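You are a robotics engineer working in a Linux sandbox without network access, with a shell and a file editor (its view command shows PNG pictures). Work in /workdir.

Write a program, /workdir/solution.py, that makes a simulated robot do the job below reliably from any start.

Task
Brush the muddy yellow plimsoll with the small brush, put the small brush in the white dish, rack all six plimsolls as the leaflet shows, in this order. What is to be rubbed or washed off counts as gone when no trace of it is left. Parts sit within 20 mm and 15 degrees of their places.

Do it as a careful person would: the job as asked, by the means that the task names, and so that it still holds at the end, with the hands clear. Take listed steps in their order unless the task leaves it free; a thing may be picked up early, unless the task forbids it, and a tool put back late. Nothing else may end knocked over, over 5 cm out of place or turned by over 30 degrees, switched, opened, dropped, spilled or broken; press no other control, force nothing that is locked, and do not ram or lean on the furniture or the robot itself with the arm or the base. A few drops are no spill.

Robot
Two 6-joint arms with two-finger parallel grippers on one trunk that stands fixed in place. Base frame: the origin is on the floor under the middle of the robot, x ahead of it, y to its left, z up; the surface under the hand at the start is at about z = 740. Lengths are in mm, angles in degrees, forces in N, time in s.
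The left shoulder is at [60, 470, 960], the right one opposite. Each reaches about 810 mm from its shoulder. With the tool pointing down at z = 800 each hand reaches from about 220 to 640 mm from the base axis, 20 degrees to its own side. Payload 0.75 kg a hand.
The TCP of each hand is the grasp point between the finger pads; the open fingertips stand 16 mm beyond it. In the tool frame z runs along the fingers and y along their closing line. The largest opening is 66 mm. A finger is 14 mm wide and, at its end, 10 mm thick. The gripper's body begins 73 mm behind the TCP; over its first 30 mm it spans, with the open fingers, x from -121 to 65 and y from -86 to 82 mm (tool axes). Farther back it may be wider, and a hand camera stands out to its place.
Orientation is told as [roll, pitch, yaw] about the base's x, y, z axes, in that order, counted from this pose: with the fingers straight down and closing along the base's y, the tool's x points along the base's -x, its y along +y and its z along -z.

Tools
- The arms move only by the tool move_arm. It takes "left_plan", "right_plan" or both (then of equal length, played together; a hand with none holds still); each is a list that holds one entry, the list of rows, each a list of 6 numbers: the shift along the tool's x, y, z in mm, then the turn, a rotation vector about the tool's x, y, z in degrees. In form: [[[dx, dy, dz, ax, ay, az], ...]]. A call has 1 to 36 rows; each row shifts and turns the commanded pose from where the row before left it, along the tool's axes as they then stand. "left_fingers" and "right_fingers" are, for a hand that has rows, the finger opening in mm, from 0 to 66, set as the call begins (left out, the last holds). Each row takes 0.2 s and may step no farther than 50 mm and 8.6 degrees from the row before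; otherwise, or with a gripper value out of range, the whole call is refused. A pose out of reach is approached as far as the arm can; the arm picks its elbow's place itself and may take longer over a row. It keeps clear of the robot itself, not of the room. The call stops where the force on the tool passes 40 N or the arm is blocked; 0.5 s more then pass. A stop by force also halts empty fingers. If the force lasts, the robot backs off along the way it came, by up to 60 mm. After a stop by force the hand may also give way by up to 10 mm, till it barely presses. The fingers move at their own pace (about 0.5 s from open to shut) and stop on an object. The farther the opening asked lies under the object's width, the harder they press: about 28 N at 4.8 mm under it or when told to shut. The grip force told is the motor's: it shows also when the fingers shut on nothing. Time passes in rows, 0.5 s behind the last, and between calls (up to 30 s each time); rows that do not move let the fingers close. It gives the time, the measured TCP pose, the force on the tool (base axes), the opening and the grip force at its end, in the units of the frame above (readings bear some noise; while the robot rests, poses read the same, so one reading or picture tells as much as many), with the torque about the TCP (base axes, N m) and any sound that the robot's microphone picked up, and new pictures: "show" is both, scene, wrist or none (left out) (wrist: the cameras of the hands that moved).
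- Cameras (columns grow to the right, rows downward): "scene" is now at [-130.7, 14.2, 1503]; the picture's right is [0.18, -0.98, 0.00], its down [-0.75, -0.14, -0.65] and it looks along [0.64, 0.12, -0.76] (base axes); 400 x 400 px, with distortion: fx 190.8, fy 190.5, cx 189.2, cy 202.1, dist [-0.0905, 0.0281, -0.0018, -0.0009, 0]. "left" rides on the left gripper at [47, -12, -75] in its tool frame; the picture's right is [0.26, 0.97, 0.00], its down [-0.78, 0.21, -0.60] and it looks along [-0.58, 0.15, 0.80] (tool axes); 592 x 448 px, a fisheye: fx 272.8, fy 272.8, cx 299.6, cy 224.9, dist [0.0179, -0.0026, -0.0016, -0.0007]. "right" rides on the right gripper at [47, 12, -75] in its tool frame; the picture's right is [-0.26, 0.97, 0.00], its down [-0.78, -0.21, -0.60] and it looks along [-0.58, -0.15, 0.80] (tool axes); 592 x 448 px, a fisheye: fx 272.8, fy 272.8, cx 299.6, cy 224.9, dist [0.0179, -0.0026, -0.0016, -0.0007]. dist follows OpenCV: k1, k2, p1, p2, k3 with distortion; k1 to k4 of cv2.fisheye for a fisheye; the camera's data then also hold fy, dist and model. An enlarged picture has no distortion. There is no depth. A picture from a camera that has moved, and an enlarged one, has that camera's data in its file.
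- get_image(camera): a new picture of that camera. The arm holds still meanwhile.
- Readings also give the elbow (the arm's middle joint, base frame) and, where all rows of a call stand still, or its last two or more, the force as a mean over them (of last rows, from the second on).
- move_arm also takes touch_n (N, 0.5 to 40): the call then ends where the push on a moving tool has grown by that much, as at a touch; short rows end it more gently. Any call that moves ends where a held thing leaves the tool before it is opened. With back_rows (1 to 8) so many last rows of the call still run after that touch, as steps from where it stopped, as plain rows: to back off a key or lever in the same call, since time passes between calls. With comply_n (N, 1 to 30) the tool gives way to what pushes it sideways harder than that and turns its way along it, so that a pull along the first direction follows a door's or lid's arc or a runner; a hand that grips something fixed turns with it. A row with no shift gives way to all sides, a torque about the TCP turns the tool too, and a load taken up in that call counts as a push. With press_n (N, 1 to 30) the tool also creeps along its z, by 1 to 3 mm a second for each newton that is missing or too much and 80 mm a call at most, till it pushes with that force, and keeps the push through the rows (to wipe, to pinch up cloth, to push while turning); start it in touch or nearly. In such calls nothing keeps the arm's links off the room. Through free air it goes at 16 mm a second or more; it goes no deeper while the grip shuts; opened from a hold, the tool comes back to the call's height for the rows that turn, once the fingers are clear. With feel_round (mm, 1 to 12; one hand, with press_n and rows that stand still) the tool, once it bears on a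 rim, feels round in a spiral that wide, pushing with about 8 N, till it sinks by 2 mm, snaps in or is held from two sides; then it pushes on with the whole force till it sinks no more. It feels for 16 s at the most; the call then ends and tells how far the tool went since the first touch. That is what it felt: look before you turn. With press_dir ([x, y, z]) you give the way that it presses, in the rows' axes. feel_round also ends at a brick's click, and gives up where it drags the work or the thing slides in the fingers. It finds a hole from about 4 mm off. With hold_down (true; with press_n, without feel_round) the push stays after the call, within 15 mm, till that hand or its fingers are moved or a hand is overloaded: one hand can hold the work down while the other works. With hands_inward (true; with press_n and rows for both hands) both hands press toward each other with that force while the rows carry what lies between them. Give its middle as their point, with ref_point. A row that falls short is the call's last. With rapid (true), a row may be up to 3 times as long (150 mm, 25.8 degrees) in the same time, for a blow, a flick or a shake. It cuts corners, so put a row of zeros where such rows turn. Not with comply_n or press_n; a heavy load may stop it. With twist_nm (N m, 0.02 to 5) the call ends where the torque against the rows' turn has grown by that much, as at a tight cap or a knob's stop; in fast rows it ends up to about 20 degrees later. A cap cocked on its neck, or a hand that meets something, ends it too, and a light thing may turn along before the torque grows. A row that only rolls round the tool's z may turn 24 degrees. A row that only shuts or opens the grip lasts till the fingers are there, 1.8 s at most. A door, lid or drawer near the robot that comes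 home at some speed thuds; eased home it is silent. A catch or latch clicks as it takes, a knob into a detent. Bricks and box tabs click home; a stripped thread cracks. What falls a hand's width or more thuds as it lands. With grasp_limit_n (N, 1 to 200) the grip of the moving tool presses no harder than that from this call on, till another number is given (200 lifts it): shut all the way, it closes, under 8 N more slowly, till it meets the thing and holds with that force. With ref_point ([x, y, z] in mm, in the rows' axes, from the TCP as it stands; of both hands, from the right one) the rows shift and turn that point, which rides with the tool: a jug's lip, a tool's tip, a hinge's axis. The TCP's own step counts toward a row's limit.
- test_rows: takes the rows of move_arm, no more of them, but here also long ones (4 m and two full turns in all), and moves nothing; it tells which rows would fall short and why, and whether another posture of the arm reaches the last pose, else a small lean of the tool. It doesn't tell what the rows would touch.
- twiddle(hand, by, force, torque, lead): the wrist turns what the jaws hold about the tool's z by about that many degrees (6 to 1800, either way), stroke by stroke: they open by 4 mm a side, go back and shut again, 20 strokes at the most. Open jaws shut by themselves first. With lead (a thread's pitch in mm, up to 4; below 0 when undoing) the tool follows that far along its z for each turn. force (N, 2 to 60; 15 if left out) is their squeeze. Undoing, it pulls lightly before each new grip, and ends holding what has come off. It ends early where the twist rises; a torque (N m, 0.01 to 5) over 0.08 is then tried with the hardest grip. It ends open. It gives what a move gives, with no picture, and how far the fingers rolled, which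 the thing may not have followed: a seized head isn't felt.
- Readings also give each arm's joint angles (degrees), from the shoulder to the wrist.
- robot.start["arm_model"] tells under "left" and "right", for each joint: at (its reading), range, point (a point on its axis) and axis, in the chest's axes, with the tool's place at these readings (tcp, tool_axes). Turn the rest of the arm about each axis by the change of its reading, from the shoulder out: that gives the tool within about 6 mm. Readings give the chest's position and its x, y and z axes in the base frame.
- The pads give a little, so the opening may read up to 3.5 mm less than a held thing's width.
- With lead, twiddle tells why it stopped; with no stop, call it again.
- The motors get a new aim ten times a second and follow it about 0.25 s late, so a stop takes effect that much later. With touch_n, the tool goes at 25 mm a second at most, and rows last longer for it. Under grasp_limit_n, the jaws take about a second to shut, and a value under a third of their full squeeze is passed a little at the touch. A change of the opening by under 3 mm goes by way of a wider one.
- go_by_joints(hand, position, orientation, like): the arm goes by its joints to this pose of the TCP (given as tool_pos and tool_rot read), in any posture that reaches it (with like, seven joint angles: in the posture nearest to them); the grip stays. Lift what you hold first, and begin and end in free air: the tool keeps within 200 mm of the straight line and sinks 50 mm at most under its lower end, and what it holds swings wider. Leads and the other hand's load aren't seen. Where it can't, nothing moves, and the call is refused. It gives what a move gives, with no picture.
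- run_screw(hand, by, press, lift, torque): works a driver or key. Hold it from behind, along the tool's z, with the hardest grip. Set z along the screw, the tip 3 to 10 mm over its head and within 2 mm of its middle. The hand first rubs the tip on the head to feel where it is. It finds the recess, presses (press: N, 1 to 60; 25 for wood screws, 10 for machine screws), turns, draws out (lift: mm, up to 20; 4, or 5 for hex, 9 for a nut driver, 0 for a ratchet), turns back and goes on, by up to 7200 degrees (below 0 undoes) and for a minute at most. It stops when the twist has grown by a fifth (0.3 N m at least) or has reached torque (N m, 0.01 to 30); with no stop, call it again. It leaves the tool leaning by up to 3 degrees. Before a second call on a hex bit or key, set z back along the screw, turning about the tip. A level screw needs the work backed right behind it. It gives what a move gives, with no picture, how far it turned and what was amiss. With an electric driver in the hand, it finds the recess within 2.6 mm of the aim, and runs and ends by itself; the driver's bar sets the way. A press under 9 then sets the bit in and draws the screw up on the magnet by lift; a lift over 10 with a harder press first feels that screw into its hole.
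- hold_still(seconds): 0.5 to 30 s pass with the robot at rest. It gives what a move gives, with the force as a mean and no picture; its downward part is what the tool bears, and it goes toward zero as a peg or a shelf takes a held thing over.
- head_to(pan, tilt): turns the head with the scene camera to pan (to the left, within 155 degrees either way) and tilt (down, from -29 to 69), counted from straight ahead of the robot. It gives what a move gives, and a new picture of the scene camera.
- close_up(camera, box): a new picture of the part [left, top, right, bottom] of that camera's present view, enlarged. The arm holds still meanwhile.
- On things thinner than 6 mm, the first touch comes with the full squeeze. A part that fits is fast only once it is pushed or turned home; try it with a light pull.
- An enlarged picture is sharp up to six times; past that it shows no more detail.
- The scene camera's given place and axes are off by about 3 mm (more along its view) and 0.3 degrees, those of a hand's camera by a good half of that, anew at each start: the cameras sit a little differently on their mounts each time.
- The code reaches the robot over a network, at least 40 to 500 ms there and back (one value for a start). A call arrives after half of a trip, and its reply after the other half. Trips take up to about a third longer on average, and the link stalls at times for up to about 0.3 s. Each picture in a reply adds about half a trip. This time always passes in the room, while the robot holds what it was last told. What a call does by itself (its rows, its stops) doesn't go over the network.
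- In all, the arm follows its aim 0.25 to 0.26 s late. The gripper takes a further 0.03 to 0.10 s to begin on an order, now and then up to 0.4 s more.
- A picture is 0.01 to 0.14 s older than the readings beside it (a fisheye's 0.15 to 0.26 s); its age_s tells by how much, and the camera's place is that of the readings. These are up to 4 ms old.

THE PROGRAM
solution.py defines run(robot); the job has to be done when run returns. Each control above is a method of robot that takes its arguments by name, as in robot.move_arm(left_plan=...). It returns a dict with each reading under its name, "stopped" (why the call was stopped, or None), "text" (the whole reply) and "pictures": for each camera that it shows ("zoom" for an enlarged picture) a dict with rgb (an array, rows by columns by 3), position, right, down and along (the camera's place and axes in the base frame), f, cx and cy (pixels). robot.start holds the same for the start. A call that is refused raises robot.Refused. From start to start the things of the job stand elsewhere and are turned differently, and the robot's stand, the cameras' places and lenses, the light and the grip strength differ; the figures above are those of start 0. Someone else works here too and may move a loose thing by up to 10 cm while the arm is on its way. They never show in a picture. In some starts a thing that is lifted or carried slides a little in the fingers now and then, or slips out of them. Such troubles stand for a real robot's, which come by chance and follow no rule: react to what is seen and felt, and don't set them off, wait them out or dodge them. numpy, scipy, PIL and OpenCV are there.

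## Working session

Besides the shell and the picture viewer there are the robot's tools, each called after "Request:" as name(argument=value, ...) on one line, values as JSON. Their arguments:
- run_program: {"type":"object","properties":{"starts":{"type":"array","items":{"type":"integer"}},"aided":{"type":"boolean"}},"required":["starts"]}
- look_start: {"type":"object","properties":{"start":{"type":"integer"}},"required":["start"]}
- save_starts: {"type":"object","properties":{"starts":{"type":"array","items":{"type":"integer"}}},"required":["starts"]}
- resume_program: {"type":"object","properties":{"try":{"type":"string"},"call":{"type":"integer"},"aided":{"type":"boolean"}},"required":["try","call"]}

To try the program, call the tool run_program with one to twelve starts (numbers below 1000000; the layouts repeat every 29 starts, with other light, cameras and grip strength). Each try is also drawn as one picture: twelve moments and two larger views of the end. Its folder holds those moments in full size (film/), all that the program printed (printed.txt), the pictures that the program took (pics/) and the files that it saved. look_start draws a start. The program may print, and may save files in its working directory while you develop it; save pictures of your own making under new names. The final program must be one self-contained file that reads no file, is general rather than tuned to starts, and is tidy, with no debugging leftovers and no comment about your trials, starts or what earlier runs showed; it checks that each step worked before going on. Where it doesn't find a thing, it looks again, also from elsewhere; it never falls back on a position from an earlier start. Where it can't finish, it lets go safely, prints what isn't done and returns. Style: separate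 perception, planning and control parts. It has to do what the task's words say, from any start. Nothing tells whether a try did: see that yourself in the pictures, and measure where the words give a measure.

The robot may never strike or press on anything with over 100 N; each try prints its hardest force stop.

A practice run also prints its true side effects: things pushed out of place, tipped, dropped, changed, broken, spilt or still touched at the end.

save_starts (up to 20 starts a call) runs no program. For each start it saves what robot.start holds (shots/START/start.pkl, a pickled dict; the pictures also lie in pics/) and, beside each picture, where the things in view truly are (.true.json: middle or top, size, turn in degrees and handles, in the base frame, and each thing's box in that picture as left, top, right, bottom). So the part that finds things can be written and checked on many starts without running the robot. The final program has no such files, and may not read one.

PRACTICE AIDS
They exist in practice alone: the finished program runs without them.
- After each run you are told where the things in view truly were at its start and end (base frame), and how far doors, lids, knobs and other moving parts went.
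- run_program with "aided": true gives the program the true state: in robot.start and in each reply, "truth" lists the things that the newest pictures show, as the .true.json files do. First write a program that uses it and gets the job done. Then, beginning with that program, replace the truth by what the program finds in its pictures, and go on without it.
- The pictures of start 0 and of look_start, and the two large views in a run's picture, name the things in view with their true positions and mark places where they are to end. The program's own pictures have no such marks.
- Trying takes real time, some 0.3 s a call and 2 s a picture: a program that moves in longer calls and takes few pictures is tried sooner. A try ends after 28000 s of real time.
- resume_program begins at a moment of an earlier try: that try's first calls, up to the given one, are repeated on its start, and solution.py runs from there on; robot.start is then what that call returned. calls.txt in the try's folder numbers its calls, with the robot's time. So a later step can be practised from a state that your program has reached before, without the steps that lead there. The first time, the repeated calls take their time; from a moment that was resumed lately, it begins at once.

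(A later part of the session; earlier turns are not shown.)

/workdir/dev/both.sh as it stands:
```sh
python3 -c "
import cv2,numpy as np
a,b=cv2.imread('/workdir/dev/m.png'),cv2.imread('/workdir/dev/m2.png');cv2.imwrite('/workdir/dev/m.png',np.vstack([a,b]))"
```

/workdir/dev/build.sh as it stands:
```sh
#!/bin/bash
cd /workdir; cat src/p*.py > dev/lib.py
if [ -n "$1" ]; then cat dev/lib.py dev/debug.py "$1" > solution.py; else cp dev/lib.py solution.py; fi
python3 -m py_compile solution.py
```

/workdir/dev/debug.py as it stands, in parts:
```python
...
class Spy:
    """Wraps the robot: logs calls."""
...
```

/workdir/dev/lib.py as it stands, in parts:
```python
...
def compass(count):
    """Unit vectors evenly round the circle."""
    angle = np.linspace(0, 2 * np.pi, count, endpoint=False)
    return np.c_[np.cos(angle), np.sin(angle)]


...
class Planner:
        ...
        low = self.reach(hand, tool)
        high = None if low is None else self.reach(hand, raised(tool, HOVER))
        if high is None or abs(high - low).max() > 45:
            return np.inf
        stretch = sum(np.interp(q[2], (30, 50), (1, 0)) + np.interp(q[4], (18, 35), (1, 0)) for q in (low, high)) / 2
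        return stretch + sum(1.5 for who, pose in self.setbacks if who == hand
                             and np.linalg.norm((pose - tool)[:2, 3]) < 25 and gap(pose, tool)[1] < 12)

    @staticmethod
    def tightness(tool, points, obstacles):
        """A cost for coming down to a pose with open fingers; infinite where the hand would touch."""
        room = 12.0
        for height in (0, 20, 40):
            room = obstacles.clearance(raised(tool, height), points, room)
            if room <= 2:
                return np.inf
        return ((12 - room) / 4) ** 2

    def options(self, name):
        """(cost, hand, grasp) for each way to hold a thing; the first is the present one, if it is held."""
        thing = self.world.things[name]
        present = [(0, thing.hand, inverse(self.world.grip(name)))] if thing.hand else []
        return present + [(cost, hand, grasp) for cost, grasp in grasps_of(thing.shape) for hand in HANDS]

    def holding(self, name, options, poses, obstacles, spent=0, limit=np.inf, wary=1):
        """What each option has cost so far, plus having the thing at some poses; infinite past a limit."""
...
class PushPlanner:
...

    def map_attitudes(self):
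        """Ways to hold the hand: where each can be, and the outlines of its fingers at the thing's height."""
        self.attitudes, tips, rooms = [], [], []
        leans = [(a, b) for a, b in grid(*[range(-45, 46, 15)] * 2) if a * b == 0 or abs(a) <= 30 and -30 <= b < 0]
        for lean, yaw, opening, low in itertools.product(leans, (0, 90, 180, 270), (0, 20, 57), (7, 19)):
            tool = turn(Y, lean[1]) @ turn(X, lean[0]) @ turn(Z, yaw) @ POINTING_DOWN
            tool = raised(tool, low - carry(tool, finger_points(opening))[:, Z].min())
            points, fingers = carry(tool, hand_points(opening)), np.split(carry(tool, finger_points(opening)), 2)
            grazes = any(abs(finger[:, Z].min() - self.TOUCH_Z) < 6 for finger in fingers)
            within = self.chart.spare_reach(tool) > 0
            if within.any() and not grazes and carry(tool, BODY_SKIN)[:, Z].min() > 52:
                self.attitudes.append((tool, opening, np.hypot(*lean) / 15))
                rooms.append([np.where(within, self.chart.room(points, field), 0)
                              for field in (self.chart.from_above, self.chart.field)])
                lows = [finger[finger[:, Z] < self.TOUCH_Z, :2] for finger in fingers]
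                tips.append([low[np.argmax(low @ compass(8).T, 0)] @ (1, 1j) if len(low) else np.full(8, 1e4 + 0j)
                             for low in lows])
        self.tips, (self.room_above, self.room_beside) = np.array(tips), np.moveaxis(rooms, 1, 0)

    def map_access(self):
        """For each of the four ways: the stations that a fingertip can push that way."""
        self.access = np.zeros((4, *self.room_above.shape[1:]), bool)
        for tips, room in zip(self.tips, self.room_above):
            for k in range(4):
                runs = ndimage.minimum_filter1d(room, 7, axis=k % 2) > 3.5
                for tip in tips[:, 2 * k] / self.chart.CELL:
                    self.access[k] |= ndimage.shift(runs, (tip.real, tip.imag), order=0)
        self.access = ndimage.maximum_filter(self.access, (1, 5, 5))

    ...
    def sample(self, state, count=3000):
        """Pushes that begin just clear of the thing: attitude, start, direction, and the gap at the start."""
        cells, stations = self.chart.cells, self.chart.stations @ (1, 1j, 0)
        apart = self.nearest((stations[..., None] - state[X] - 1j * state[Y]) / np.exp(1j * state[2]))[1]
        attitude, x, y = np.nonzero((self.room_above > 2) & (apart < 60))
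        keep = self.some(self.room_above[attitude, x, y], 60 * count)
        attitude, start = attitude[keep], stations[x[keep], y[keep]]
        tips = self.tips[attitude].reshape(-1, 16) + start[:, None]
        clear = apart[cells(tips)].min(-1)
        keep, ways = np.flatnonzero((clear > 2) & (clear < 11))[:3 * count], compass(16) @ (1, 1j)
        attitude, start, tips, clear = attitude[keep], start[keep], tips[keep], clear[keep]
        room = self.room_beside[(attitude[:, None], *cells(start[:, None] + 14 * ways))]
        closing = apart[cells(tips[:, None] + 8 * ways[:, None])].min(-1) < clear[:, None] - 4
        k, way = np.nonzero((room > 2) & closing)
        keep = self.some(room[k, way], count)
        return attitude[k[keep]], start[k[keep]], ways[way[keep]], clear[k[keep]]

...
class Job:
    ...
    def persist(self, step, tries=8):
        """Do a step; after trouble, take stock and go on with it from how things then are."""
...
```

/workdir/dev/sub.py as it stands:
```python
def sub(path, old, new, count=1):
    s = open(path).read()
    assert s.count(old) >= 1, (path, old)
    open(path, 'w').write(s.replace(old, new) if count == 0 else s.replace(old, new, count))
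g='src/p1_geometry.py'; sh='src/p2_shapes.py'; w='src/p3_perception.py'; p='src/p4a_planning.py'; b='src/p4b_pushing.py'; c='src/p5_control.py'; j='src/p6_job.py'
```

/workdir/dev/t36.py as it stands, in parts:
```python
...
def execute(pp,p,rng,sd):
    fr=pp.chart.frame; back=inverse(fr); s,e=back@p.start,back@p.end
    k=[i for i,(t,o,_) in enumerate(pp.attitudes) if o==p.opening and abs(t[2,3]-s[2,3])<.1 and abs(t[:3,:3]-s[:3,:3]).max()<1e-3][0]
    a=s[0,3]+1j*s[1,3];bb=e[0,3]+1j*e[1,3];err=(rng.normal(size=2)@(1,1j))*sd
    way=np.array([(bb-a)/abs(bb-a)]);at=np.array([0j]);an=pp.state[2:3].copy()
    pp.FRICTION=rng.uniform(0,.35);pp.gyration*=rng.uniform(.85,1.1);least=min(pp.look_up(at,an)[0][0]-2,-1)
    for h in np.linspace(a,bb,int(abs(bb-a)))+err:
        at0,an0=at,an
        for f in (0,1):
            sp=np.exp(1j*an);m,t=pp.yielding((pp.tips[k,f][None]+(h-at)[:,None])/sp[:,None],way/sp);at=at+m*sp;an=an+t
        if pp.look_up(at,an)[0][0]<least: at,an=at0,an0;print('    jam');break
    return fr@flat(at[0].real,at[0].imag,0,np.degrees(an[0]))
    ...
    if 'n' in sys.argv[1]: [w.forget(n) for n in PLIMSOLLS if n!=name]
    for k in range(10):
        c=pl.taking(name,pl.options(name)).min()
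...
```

View /workdir/dev/m.png

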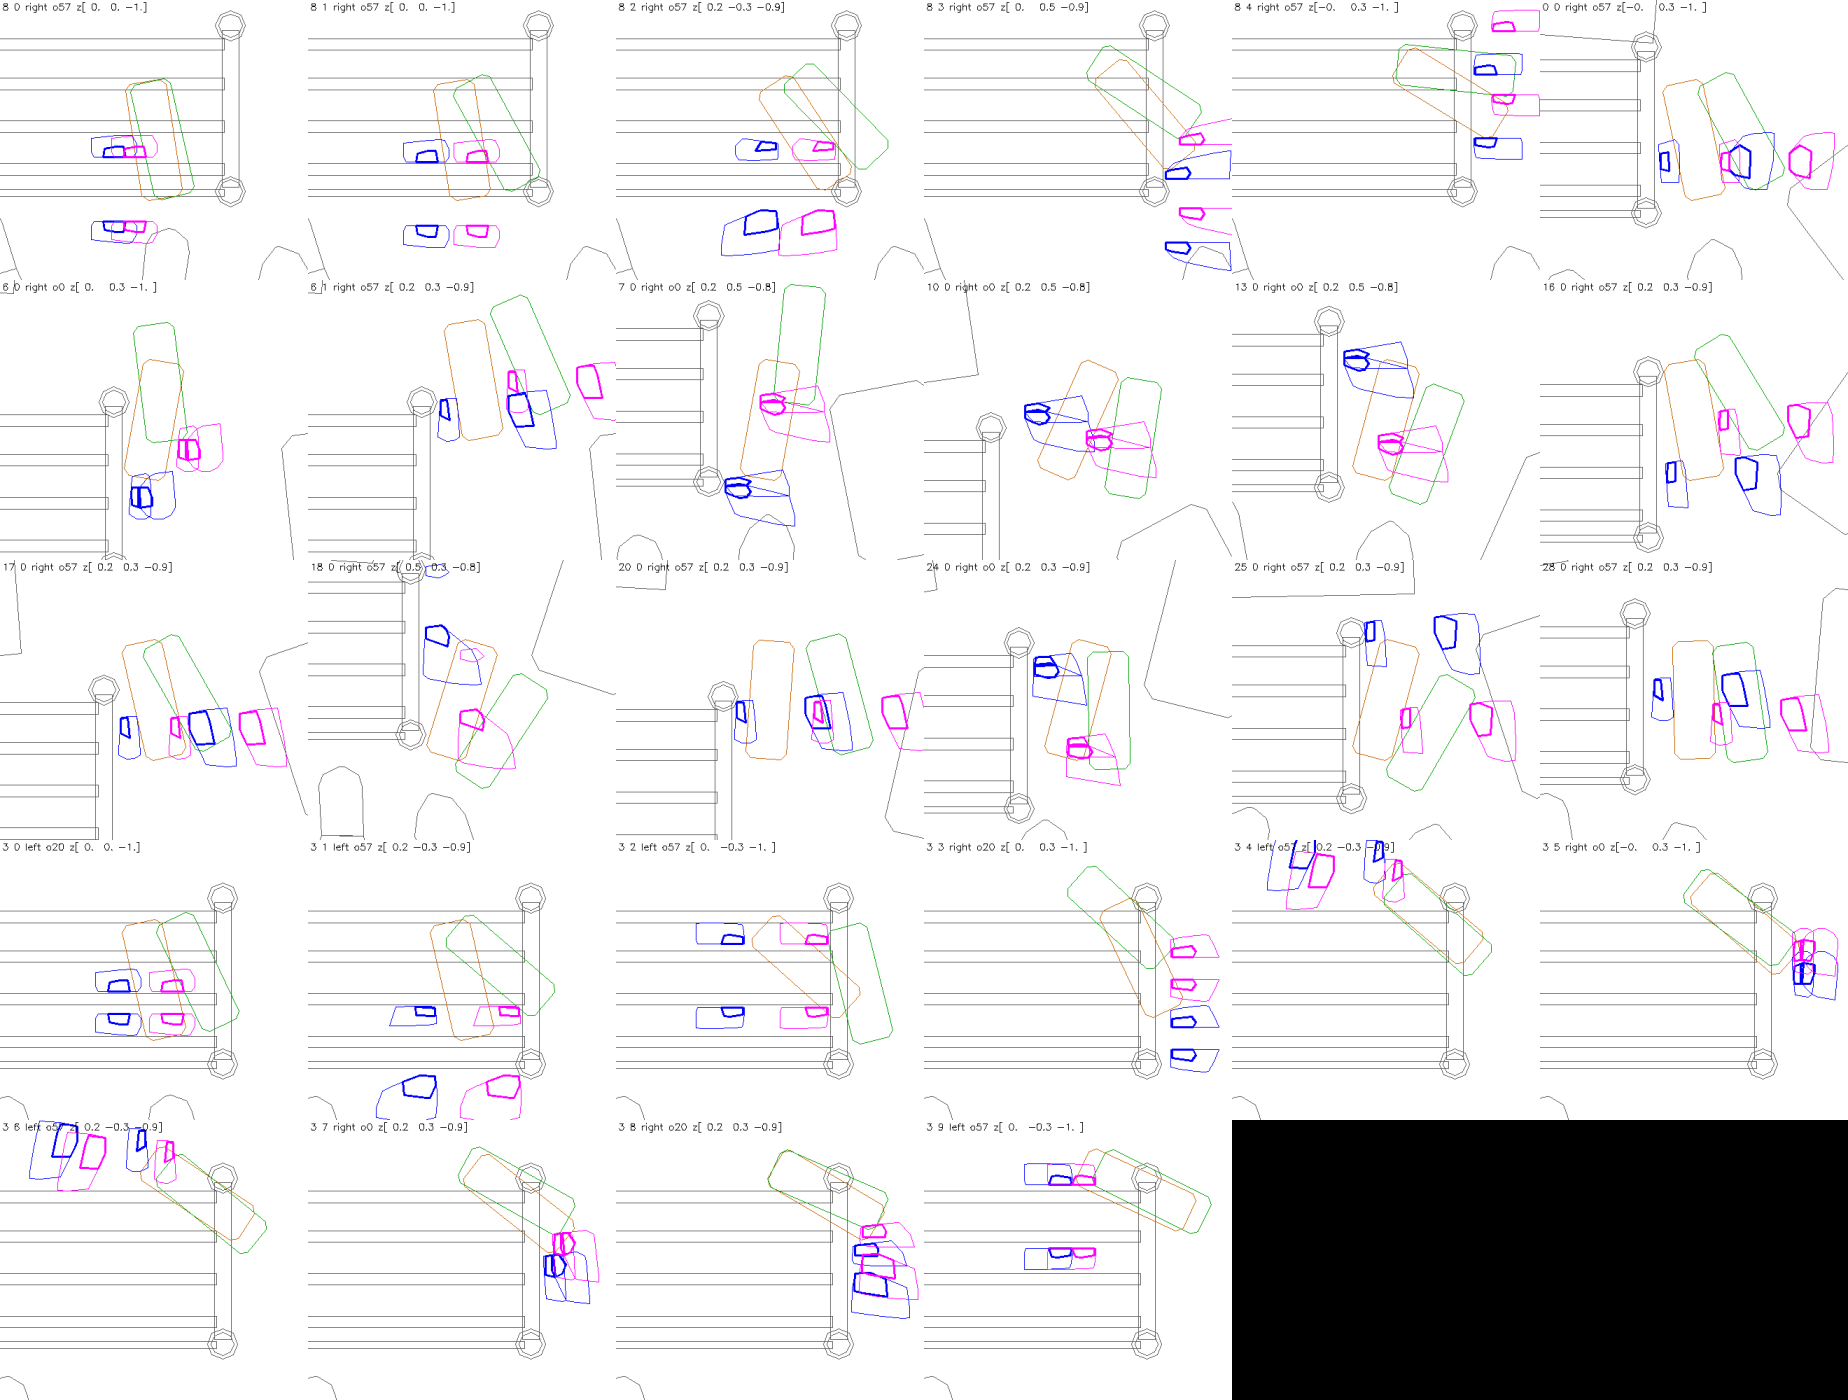

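```bash
cd /workdir; export OMP_NUM_THREADS=1; sed -i 's/least=min(pp.look_up(at,an)\[0\]\[0\]-2,-1)/least=min(pp.look_up(at,an)[0][0],0)/; s/for k in range(10)/for k in range(12)/' dev/t36.py
(python3 dev/t36.py m 3 3 3 > /tmp/a.log 2>&1 &  python3 dev/t36.py m2 4 3 3 > /tmp/b.log 2>&1; wait); cat /tmp/a.log /tmp/b.log | awk '/prospect/{printf "%s ",$4;next}{print}'; bash dev/both.sh
```

```text
104     clear left blue plimsoll right 0.6722767699876527 [ 325. -193.]
104 48 29 3 pushes 4 taking 0.9
104     clear left blue plimsoll right 0.6722767699876527 [ 325. -193.]
104 57 37 3 pushes 4 taking 0.3
104     clear left blue plimsoll right 0.6722767699876527 [ 325. -193.]
104 65 28 3 pushes 4 taking 0.6
104     clear left blue plimsoll right 0.6722767699876527 [ 325. -193.]
104 60 28     jam
3 pushes 4 taking 0.3
```

View /workdir/dev/m.png

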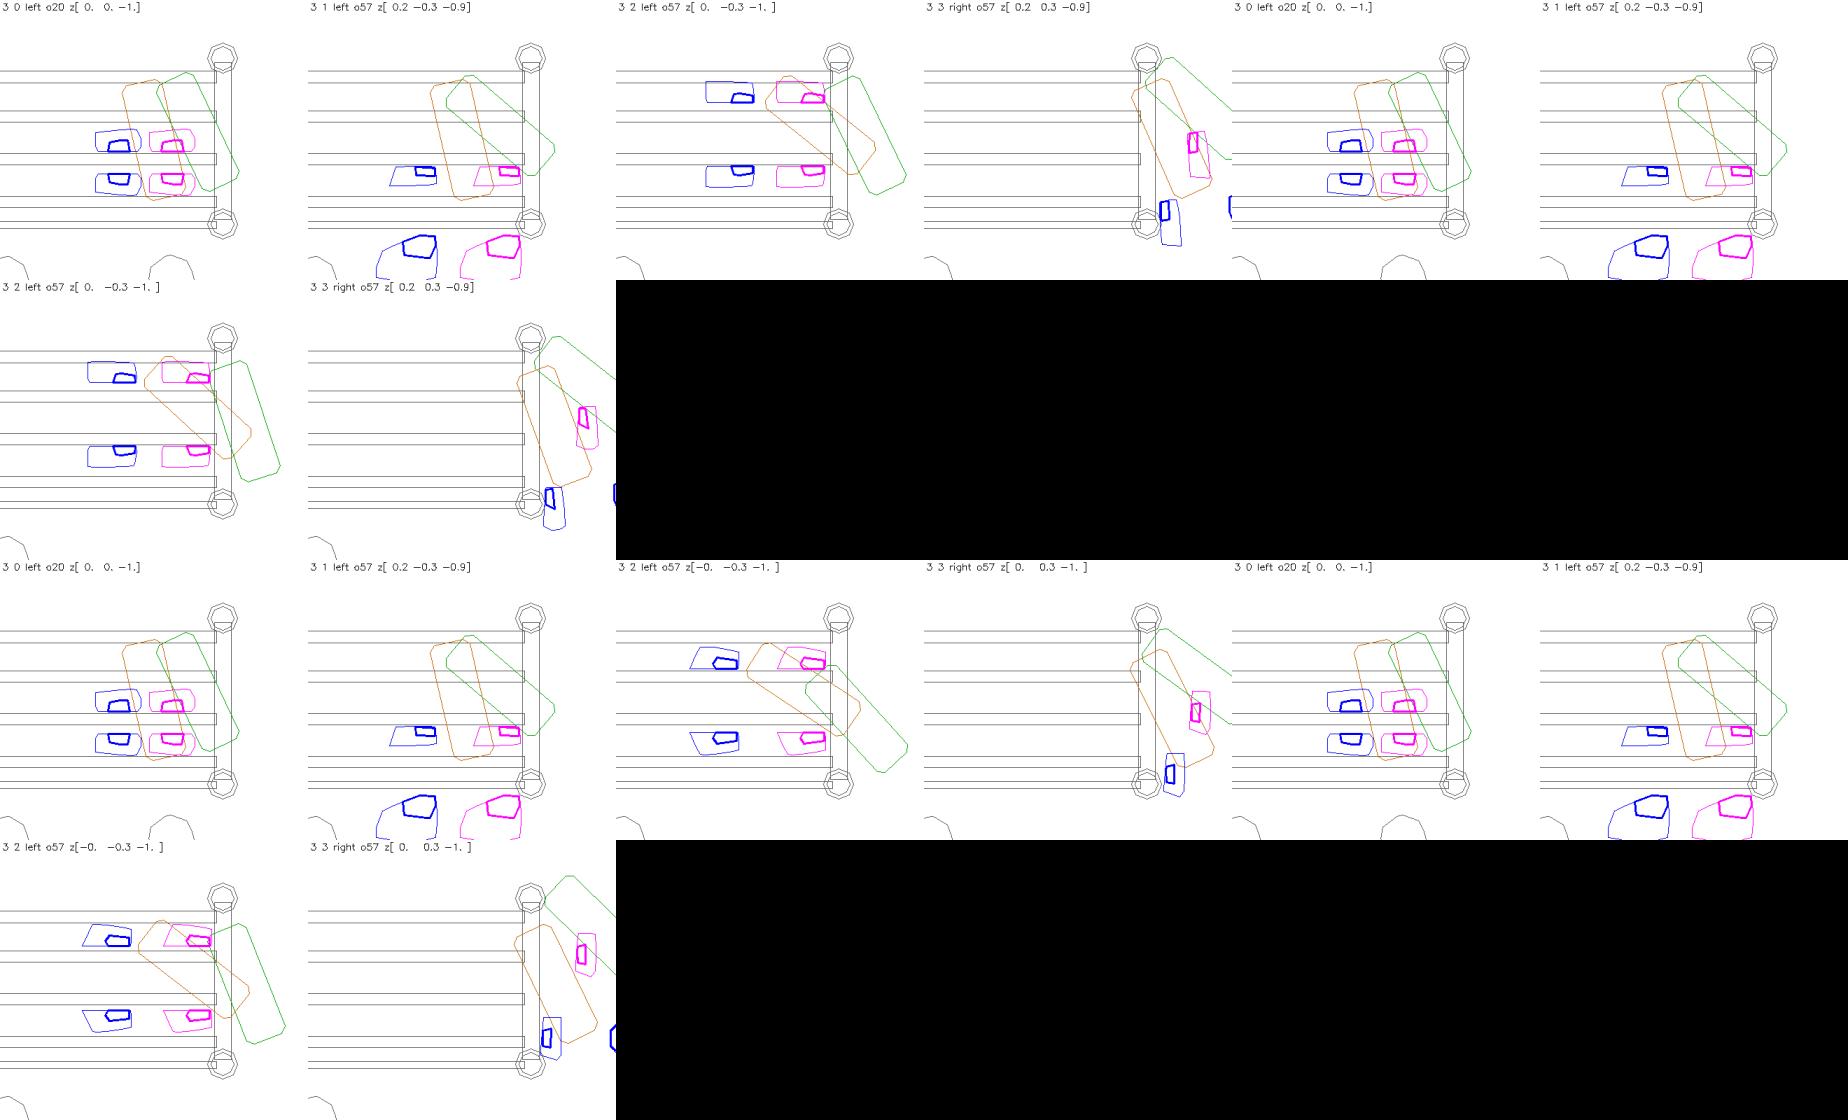

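```bash
cd /workdir; export OMP_NUM_THREADS=1; cat > /tmp/ed.py <<'E'
exec(open('dev/sub.py').read())
sub(b,'''                lows = [finger[finger[:, Z] < self.TOUCH_Z, :2] for finger in fingers]
                tips.append([low[np.argmax(low @ compass(8).T, 0)] @ (1, 1j) if len(low) else np.full(8, 1e4 + 0j)
                             for low in lows])
''','''                tips.append([self.outline(finger[finger[:, Z] < self.TOUCH_Z, :2]) for finger in fingers])
''')
sub(b,'''    def map_attitudes(self):''','''    @staticmethod
    def outline(points, count=12):
        """So many points evenly round some points of the plane; far away if there are none."""
        if not len(points):
            return np.full(count, 1e4 + 0j)
        ring = points[np.argmax(points @ compass(16).T, 0)[np.r_[:16, 0]]] @ (1, 1j)
        along = np.r_[0, np.cumsum(abs(np.diff(ring)))]
        return np.interp(np.arange(count) * along[-1] / count, along, ring)

    def map_attitudes(self):''')
sub(b,'''            for k in range(4):
                runs = ndimage.minimum_filter1d(room, 7, axis=k % 2) > 3.5
                for tip in tips[:, 2 * k] / self.chart.CELL:
''','''            for k, way in enumerate(self.WAYS):
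                runs = ndimage.minimum_filter1d(room, 7, axis=k % 2) > 3.5
                for tip in tips[(0, 1), (tips / way).real.argmax(1)] / self.chart.CELL:
''')
sub(b,'.reshape(-1, 16) + start','.reshape(len(start), -1) + start')
sub(b,'(clear > 2) & (clear < 11)','(clear > 2.5) & (clear < 11)')
E
python3 /tmp/ed.py; cat > dev/e3.py <<'E'
def run(robot):
    job = Job(Spy(robot))
    job.persist(job.take_stock, 2) and job.persist(partial(job.make_room, "brush"), 3)
E
./dev/build.sh dev/e3.py; (python3 dev/t36.py m 5 3 20 > /tmp/a.log 2>&1 &  python3 dev/t36.py m2 6 8 6 > /tmp/b.log 2>&1; wait); cat /tmp/a.log /tmp/b.log | awk '/prospect/{printf "%s (%s %s) ",$4,$6,$7;next}{print}'
```

```text
106 (13 13)     clear left blue plimsoll right 0.6722767699876527 [ 325. -193.]
105 (10 17) 66 (9 12) 35 (9 3) 3 pushes 4 taking 0.6
35 (12 2) 20 pushes 1 taking 0.5
113 (10 3)     clear left blue plimsoll right 0.5625 [ 400. -364.]
95 (8 22) 87 (13 15) 71 (10 20)     jam
71 (11 18)     jam
71 (8 13)     jam
71 (9 22)     jam
71 (8 19)     jam
72 (9 20)     jam
70 (8 17)     jam
69 (7 15)     jam
67 (7 17) 8 pushes 11 taking inf
47 (7 14) 35 (8 2) 6 pushes 2 taking 0.9
```

Request:
run_program(starts=[32,37], aided=true)

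```text
start 32: the program ran to its end; ended at 851 s after 241 calls; force stops 1, the hardest at 54 N; side effects: none; picture: runs/030_start32/film.png
truly, at the start (base frame, mm): small brush middle [483.0, 56.0, 756.0], turned 13.0 degrees; muddy yellow plimsoll middle [305.0, 187.0, 763.0], turned -178.0 degrees; dish top [535.0, -214.0, 744.0], turned -93.0 degrees; left red plimsoll middle [300.0, -115.0, 763.0], turned 8.0 degrees; right red plimsoll middle [299.0, 451.0, 763.0], turned 165.0 degrees; right yellow plimsoll middle [277.0, 281.0, 763.0], turned -171.0 degrees; left blue plimsoll middle [307.0, 31.0, 763.0], turned -170.0 degrees; right blue plimsoll middle [319.0, 598.0, 763.0], turned 12.0 degrees; white dish middle [535.0, -214.0, 748.0], turned -93.0 degrees; plimsoll leaflet middle [737.0, 177.0, 873.0], turned -88.0 degrees
truly, at the end (base frame, mm): small brush middle [489.0, 12.0, 756.0], turned 40.0 degrees; muddy yellow plimsoll middle [305.0, 187.0, 763.0], turned -178.0 degrees; dish top [535.0, -214.0, 744.0], turned -93.0 degrees; left red plimsoll middle [300.0, -115.0, 763.0], turned 8.0 degrees; right red plimsoll middle [299.0, 451.0, 763.0], turned 165.0 degrees; right yellow plimsoll middle [277.0, 281.0, 763.0], turned -171.0 degrees; left blue plimsoll middle [297.0, -194.0, 763.0], turned 0.0 degrees; right blue plimsoll middle [319.0, 598.0, 763.0], turned 12.0 degrees
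5  25.9] lag [-0.02 -0.05 -0.79 -0.33 -0.39 -0.13]
  #230 t816 right rows 1 pos [274.4, -196.7, 960.2] F [-3.7, -5.3, -1.6] w 65.8 g 0.1 
  obs 112 right rack:113/114 leaflet:12/24 lrp:80/82 lbp:85/85
  search 89 right brush none [1.1s]
  #231 t821 right rows 11 pos [276.2, -194.8, 923.8] F [1.7, 1.5, 3.5] w 65.8 g 0.0 
     miss [-0.6  2.5 -0.3] q [ 52.   5. 111.  -0.  65. -51.] run [ -0.1   2.7   4.1  -0.4  -6.9 -50.2] lag [-0.25 -0.38  0.27 -0.34 -0.15 -0.28]
  #232 t822 right rows 1 pos [276.2, -195.0, 923.5] F [0.9, 1.3, 2.5] w 65.8 g 0.0 
  obs 113 right rack:125/137 dish:74/75 lrp:90/101 rrp:69/76 lyp:72/91 ryp:75/92 lbp:93/93 rbp:69/77
  search 90 right brush none [1.1s]
  #233 t829 right rows 18 pos [279.4, -198.8, 923.2] F [3.3, 4.5, -1.1] w 65.8 g 0.1 
     miss [ 2.7 -1.4 -0.8] q [ 51.   5. 111.  -0.  65.  49.] run [ -0.2  -0.3   0.3  -0.1  -0.  100.4] lag [ 0.14 -1.47  0.31 -0.45 -0.24  0.53]
  #234 t830 right rows 1 pos [279.4, -198.8, 923.3] F [2.6, 3.8, -1.7] w 65.8 g 0.0 
  obs 114 right dish:94/94 lrp:51/51 lbp:95/95
  search 91 right brush none [0.5s]
  #235 t836 right rows 17 pos [245.4, -561.4, 1079.3] F [5.0, -2.0, 3.5] w 65.8 g 0.0 
     miss [-0.7 -0.1 -1.6] q [-26. -28. 113.  -0.  96. -27.] run [-76.9 -32.6   1.3  -0.2  30.9 -75.4] lag [-0.4  -0.78 -0.17 -0.08  0.1  -0.48]
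  #236 t838 left rows 9 pos [297.4, 644.3, 966.5] F [0.9, 0.4, 3.4] w 65.7 g 0.1 
     miss [-1.8  1.4  1.2] q [-34.  -9. 118.  -4.  71.   1.] run [ -1.2  17.2   8.8  -0.2 -25.4  34.7] lag [ 0.6   0.11 -0.45 -0.01  0.08  0.63]
  #237 t840 left rows 1 pos [297.3, 644.2, 966.3] F [-0.5, -0.1, 2.2] w 65.7 g 0.1 
  obs 115 left rack:26/29 rrp:19/19 rbp:105/105
  search 92 left brush none [0.0s]
  #238 t843 left rows 11 pos [299.0, 643.4, 930.1] F [1.1, 0.5, 3.3] w 65.7 g 0.2 
     miss [-0.6  0.9 -0.1] q [-34.  -6. 123.  -4.  64.  52.] run [ 0.3  2.9  4.4  0.2 -7.4 50.4] lag [ 0.39  0.04 -0.51  0.08  0.3   0.25]
  #239 t844 left rows 1 pos [298.9, 643.3, 929.9] F [1.2, 0.9, 3.7] w 65.7 g 0.2 
  obs 116 left rbp:106/108
  search 93 left brush none [0.0s]
  #240 t850 left rows 18 pos [296.8, 644.0, 927.9] F [-1.7, -0.8, 0.1] w 65.7 g 0.0 
     miss [-2.8  1.5 -2.3] q [-34.  -6. 123.  -4.  63. -49.] run [   0.3   -0.    -0.    -0.2    0.  -100.1] lag [ 0.56 -0.08 -0.91 -0.01  0.55 -0.35]
  #241 t851 left rows 1 pos [296.8, 644.0, 927.9] F [-1.8, -1.2, -0.9] w 65.7 g 0.1 
  obs 117 left rrp:47/49 rbp:88/88
  search 94 left brush none [0.1s]
trouble: not found: the brush

start 37: the program ran to its end; ended at 497 s after 169 calls; force stops 0; side effects: none; picture: runs/030_start37/film.png
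truly, at the start (base frame, mm): small brush middle [554.0, -137.0, 756.0], turned 9.0 degrees; muddy yellow plimsoll middle [422.0, 4.0, 763.0], turned -165.0 degrees; dish top [622.0, -379.0, 744.0], turned -108.0 degrees; left red plimsoll middle [385.0, -263.0, 763.0], turned 15.0 degrees; right red plimsoll middle [400.0, 260.0, 763.0], turned 165.0 degrees; right yellow plimsoll middle [414.0, 119.0, 763.0], turned 178.0 degrees; left blue plimsoll middle [402.0, -139.0, 763.0], turned 170.0 degrees; right blue plimsoll middle [427.0, 431.0, 763.0], turned -5.0 degrees; white dish middle [622.0, -379.0, 748.0], turned -108.0 degrees
truly, at the end (base frame, mm): small brush middle [554.0, -137.0, 756.0], turned 9.0 degrees; muddy yellow plimsoll middle [422.0, 4.0, 763.0], turned -165.0 degrees; dish top [622.0, -379.0, 744.0], turned -108.0 degrees; left red plimsoll middle [385.0, -263.0, 763.0], turned 15.0 degrees; right red plimsoll middle [400.0, 260.0, 763.0], turned 165.0 degrees; right yellow plimsoll middle [414.0, 119.0, 763.0], turned 178.0 degrees; left blue plimsoll middle [402.0, -139.0, 763.0], turned 170.0 degrees; right blue plimsoll middle [427.0, 431.0, 763.0], turned -5.0 degrees
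8] lag [ 0.1  -0.12  0.18  0.04 -0.48  0.04]
  #158 t466 right rows 1 pos [353.4, -369.4, 959.9] F [0.8, -0.8, 3.0] w 65.8 g 0.1 
  obs 76 right leaflet:9/16 dish:94/94 lrp:56/56
  search 71 right brush none [0.1s]
  #159 t470 right rows 11 pos [354.9, -370.0, 926.0] F [1.3, 1.1, 4.2] w 65.8 g 0.1 
     miss [ 0.3 -0.4  0.6] q [ 17.  -2. 119.   3.  65. -50.] run [ -0.2   2.6   4.1   0.3  -7.1 -50.3] lag [-0.09 -0.04  0.23  0.06 -0.41 -0.32]
  #160 t471 right rows 1 pos [354.8, -370.0, 925.8] F [1.0, 0.6, 3.9] w 65.8 g 0.1 
  obs 77 right rack:250/264 dish:32/32 lrp:65/72 rrp:23/33 lyp:49/76 ryp:36/58 lbp:64/71 rbp:38/38
  search 72 right brush none [0.6s]
  #161 t476 right rows 18 pos [354.2, -370.3, 923.4] F [3.3, 1.2, 3.0] w 65.8 g 0.2 
     miss [-0.4 -0.7 -2. ] q [ 17.  -1. 119.   3.  65.  50.] run [  0.1   0.    0.   -0.1  -0.1 100.1] lag [-0.05 -0.24 -0.01  0.15 -0.16  0.18]
  #162 t477 right rows 1 pos [354.1, -370.3, 923.2] F [1.7, 1.6, 2.3] w 65.8 g 0.0 
  obs 78 right lrp:63/63 lbp:18/18
  search 73 right brush none [0.7s]
  #163 t482 right rows 13 pos [257.4, -554.6, 1081.5] F [0.6, -0.7, -4.8] w 65.8 g 0.2 
     miss [ 1.  -0.1  3.1] q [-27. -26. 111.   4.  97. -24.] run [-43.7 -24.6  -7.1   0.5  31.7 -74.1] lag [-0.35 -0.97 -0.47  0.17 -0.2  -0.28]
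  #164 t485 left rows 11 pos [362.6, 452.4, 962.1] F [1.3, 0.5, 3.2] w 66.0 g 0.0 
     miss [-1.4 -0.  -0.9] q [  3.  -7. 117.  -0.  70.   0.] run [ 36.8  16.8   8.2   0.1 -25.5  33.9] lag [-0.01 -0.23  0.09  0.   -0.49 -0.3 ]
  #165 t486 left rows 1 pos [362.5, 452.4, 961.9] F [0.2, 0.1, 1.9] w 66.0 g 0.1 
  obs 79 left leaflet:17/18 rrp:49/58 ryp:16/16 rbp:87/87
  search 74 left brush none [0.1s]
  #166 t490 left rows 11 pos [363.0, 451.7, 927.3] F [-0.2, -0.3, 4.1] w 66.0 g 0.0 
     miss [-1.1 -0.7 -0.6] q [  3.  -5. 122.   0.  62.  50.] run [-0.1  2.6  4.3  0.1 -7.5 49.5] lag [-0.13 -0.02 -0.18 -0.03 -0.15  0.06]
  #167 t491 left rows 1 pos [362.9, 451.7, 927.1] F [0.9, -0.3, 3.1] w 66.0 g 0.0 
  obs 80 left rbp:46/50
  search 75 left brush none [0.0s]
  #168 t496 left rows 18 pos [367.5, 452.0, 930.0] F [-5.2, 0.2, -1.8] w 66.0 g 0.0 
     miss [ 3.4 -0.3  2.1] q [  3.  -5. 121.   0.  62. -50.] run [ -0.1   0.1  -0.3  -0.    0.1 -99.9] lag [-0.07 -0.08 -0.79 -0.2   0.02 -0.36]
  #169 t497 left rows 1 pos [367.7, 452.0, 930.2] F [-4.9, 0.1, -0.6] w 66.0 g 0.1 
  obs 81 left rack:177/180 leaflet:8/12 rrp:46/46 ryp:20/20 rbp:80/80
  search 76 left brush none [0.5s]
trouble: not found: the brush
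```

```bash
cd /workdir; grep -vE "^     miss|search [0-9]+ scene" runs/030_start32/printed.txt | cut -c1-170 | awk '/^STOCK/{n++} n>=1' | head -90
```

```text
STOCK rack(485,254,-0 y0 t0) leaflet(652,179,0 y2 t0) dish(537,-210,-0 y-3 t1) lrp(303,-111,0 y8 t0) rrp(300,453,-0 y165 t0) lyp(307,190,0 y-178 t0) ryp(279,283,0 y-171 t
PUSH left open 20 [464.9 100.6 775.5] -> [465.1  22.6 775.5] axis [ 0.  -0.3 -1. ] from (483,61,0 y-167 t0) expect (492,-6,0 y-157 t0) [20s]
  #47 t166 left rows 17 pos [243.8, 599.9, 1084.8] F [4.5, 2.5, 2.0] w 65.9 g 0.1 
  #48 t173 right rows 31 pos [331.2, 32.6, 830.7] F [-6.8, -12.8, 1.1] w 54.9 g 0.1 
  #49 t174 right rows 1 pos [331.2, 32.7, 830.7] F [-5.7, -12.9, 0.2] w 54.9 g 0.3 
  obs 25 right rack:30/33 lrp:29/31 lyp:39/43 ryp:26/31 lbp:96/96
  #50 t177 right rows 7 pos [334.0, 31.2, 800.1] F [1.4, 3.0, 3.4] w 54.9 g 0.0 
  #51 t178 right rows 1 pos [333.9, 31.0, 799.7] F [0.8, 2.1, 3.3] w 54.9 g 0.2 
  obs 26 right rack:17/17 leaflet:0/15 lrp:25/26 lyp:26/29 ryp:15/19 lbp:95/97
  #52 t182 right rows 7 pos [331.8, 29.8, 759.5] F [-1.5, -2.7, 3.3] w 54.9 g 0.1 
  #53 t184 right rows 4 pos [332.1, 30.3, 759.5] F [-2.8, -5.8, 4.0] w 43.0 g 28.6 
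  #54 t187 right rows 11 pos [332.0, 29.2, 825.4] F [1.0, 0.9, -5.9] w 43.0 g 28.8 
  #55 t188 right rows 1 pos [332.1, 29.6, 825.8] F [1.1, 2.0, -6.7] w 43.0 g 28.6 
  obs 27 right rack:31/34 lrp:31/32 lyp:38/44 ryp:24/31 lbp:79/81 grip [ 0.4  0.9  0.4 -0.5  0.8 -0.9]
  #56 t197 right rows 31 pos [271.4, -192.2, 831.8] F [5.9, 7.2, -3.5] w 43.0 g 29.2 
  #57 t198 right rows 1 pos [271.3, -192.3, 831.8] F [5.9, 6.7, -3.8] w 43.0 g 29.0 
  obs 28 right dish:77/79 lrp:33/33 lbp:72/77 grip [ 0.   1.9 -0.1 -0.7  0.7 -1. ]
  #58 t201 right rows 8 pos [273.0, -193.3, 791.7] F [-0.1, -0.6, 2.3] w 43.0 g 28.7 
  #59 t202 right rows 1 pos [272.9, -193.5, 791.6] F [-0.5, -1.1, 2.2] w 43.0 g 29.2 
  obs 29 right dish:86/94 lrp:32/32 lbp:77/79 grip [-0.2  2.5 -0.  -0.5  1.2 -1.1]
  #60 t206 right rows 6 pos [271.2, -192.3, 770.1] F [1.2, 0.7, 2.5] w 43.0 g 28.8 
  #61 t208 right rows 6 pos [273.3, -194.1, 760.6] F [0.9, 0.4, 1.9] w 43.0 g 29.3 
  #62 t210 right rows 4 pos [273.5, -194.8, 760.1] F [0.0, -0.4, 2.3] w 54.9 g 0.1 
  #63 t212 right rows 10 pos [273.6, -195.0, 830.5] F [0.1, -0.4, -6.0] w 54.9 g 0.1 
  #64 t214 right rows 1 pos [273.8, -194.7, 830.8] F [-0.2, 1.0, -5.8] w 54.9 g 0.1 
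  obs 30 right dish:83/94 lrp:32/32 lbp:100/100
PLACED lbp [ 0.3 -0.  -1.3 -0.1 -0.2  0.1]
PUSH left open 57 [425.   94.3 771.9] -> [425.2  22.3 771.9] axis [ 0.2 -0.3 -0.9] from (483,60,0 y-167 t0) expect (497,22,0 y-131 t0) [21s]
  #65 t248 right rows 19 pos [246.1, -559.6, 1080.6] F [1.2, -1.5, -3.4] w 54.9 g 0.1 
  #66 t254 left rows 24 pos [422.7, 88.8, 843.1] F [-5.6, 6.6, 1.6] w 57.4 g 0.1 
  #67 t255 left rows 1 pos [422.9, 88.6, 843.2] F [-5.5, 5.6, 1.4] w 57.4 g 0.1 
  obs 31 left rack:91/98 rrp:15/15 lyp:26/27 ryp:33/34 brush:28/39
NEAR obs31 brush least 0.85 False (484,60,-0 y-167 t0) [0.6s]
  #68 t259 left rows 6 pos [423.4, 86.7, 823.4] F [1.0, -0.4, 3.5] w 57.4 g 0.0 
  #69 t260 left rows 1 pos [423.3, 86.8, 823.1] F [0.1, -0.1, 2.6] w 57.4 g 0.0 
  obs 32 left rack:66/75 lyp:24/26 ryp:33/34 brush:31/39
  #70 t263 left rows 8 pos [423.6, 83.4, 805.5] F [-1.4, 0.9, 3.5] w 54.9 g 0.1 stopped in row 6 (left hand): the force on the tool passed its limit at 54 N (the readings
trouble: the left arm stopped: stopped in row 6 (left hand): the force on the tool passed its limit at 54 N (the readings are from after the stop); the commanded pose is 
  #71 t266 left rows 9 pos [420.1, 81.8, 815.5] F [6.6, -7.2, -4.4] w 54.8 g 0.0 
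  #72 t269 left rows 11 pos [421.3, 80.3, 895.4] F [0.6, 0.8, -5.6] w 54.8 g 0.2 
  #74 t276 left rows 24 pos [243.3, 598.6, 1084.6] F [5.1, 3.3, 3.1] w 65.9 g 0.0 
  obs 33 scene dish:94/94 lrp:55/55 lbp:38/38
  obs 34 scene dish:24/24 lrp:95/95 lbp:96/99
  obs 35 scene rack:69/74 rrp:96/103 ryp:72/77 rbp:86/98
  obs 36 scene rack:98/105 lyp:97/107 ryp:99/104 brush:3/11
  obs 37 scene rack:61/68 rrp:63/69 lyp:97/107 ryp:99/104
  obs 38 scene dish:24/24 lrp:95/95 lbp:93/98
  obs 39 scene rack:17/19 rrp:90/95 rbp:88/98
  obs 40 scene rack:122/125 lrp:19/19 lyp:45/45 brush:24/35
STOCK rack(485,254,-0 y0 t0) leaflet(652,178,0 y2 t0) dish(537,-210,-0 y-3 t1) lrp(304,-111,0 y8 t0) rrp(301,453,-0 y165 t0) lyp(308,190,0 y-178 t0) ryp(279,283,0 y-171 t
PUSH left open 57 [424.1  97.6 771.9] -> [424.2  22.6 771.9] axis [ 0.2 -0.3 -0.9] from (484,60,0 y-167 t0) expect (497,24,0 y-131 t0) [18s]
  #83 t318 left rows 24 pos [423.3, 90.6, 848.7] F [-5.1, 4.3, 1.4] w 57.0 g 0.0 
  #84 t319 left rows 1 pos [423.4, 90.4, 848.8] F [-4.5, 5.4, 2.2] w 57.0 g 0.1 
  obs 41 left rack:91/98 rrp:17/17 lyp:26/26 ryp:35/35 brush:31/41
  #85 t323 left rows 7 pos [421.0, 88.3, 820.7] F [1.7, -1.0, 2.7] w 57.0 g 0.1 
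  #86 t324 left rows 1 pos [420.8, 88.4, 820.4] F [1.3, -0.7, 3.3] w 57.0 g 0.0 
  obs 42 left rack:64/71 lyp:25/27 ryp:17/17 brush:27/36
  #87 t327 left rows 8 pos [416.6, 90.3, 770.6] F [-1.4, 1.4, 3.4] w 57.0 g 0.1 
  #88 t329 left rows 5 pos [421.3, 88.6, 772.4] F [-6.7, 6.2, 3.5] w 56.6 g 0.0 
  #89 t334 left rows 20 pos [421.9, 16.0, 773.9] F [-7.0, 9.5, 3.0] w 56.9 g 0.0 
  #90 t336 left rows 8 pos [420.2, 18.7, 773.3] F [6.8, -10.2, -2.9] w 56.8 g 0.0 
  #91 t339 left rows 7 pos [413.4, 20.4, 770.9] F [7.8, -10.8, -4.2] w 56.9 g 0.1 
  #92 t342 left rows 10 pos [413.5, 21.0, 837.5] F [0.1, 0.4, -5.4] w 56.9 g 0.1 
  #93 t343 left rows 4 pos [412.9, 20.1, 838.8] F [0.6, 0.0, -5.6] w 65.7 g 0.1 
  #94 t344 left rows 1 pos [413.1, 20.1, 839.3] F [0.5, -0.9, -4.5] w 65.7 g 0.1 
  search 24 left brush none [1.9s]
  #95 t352 left rows 22 pos [412.0, 110.9, 963.0] F [-0.3, 0.9, -4.9] w 65.7 g 0.0 
  #96 t353 left rows 1 pos [412.1, 110.8, 963.5] F [-0.2, 0.4, -3.9] w 65.7 g 0.1 
  obs 43 left rack:117/119 leaflet:12/20 dish:29/29 lrp:46/46 lyp:33/33
  search 25 left brush none [2.1s]
  #97 t359 left rows 12 pos [409.9, 108.3, 923.6] F [-3.4, 3.9, 1.4] w 65.7 g 0.2 
  #98 t360 left rows 1 pos [409.9, 108.3, 923.4] F [-3.2, 3.8, 1.3] w 65.7 g 0.1 
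  obs 44 left rack:98/103 rrp:49/49 lyp:63/68 ryp:47/53 rbp:21/21
  search 26 left brush none [1.5s]
  #99 t367 left rows 18 pos [408.6, 108.2, 924.4] F [4.5, -3.9, -2.7] w 65.7 g 0.0 
  #100 t368 left rows 1 pos [408.6, 108.2, 924.7] F [3.7, -4.9, -2.3] w 65.7 g 0.1 
  obs 45 left rack:58/59 dish:76/76 lrp:40/48 lyp:36/37 lbp:43/50
  search 27 left brush none [2.1s]
  #101 t374 left rows 11 pos [409.8, 108.4, 962.7] F [0.1, 0.1, -5.1] w 65.7 g 0.1 
  #102 t375 left rows 1 pos [409.9, 108.3, 963.1] F [-0.1, -0.5, -5.3] w 65.7 g 0.1 
  obs 46 left rack:114/117 leaflet:13/19 dish:31/31 lrp:44/44 lyp:36/36
  search 28 left brush none [2.0s]
  #103 t382 left rows 12 pos [409.3, 107.8, 927.6] F [0.6, -1.4, 2.8] w 65.7 g 0.1 
  #104 t383 left rows 1 pos [409.3, 108.0, 927.3] F [0.1, -0.7, 3.1] w 65.7 g 0.1 
  obs 47 left rack:99/103 rrp:49/49 lyp:64/69 ryp:47/53 rbp:22/22
  search 29 left brush none [1.5s]
  #105 t390 left rows 18 pos [408.0, 109.1, 923.1] F [0.7, -1.5, 2.2] w 65.7 g 0.1 
  #106 t391 left rows 1 pos [407.9, 109.1, 923.0] F [1.5, -0.8, 0.9] w 65.7 g 0.1 
  obs 48 left rack:59/59 dish:79/79 lrp:39/47 lyp:36/37 lbp:44/50
  search 30 left brush none [2.0s]
```

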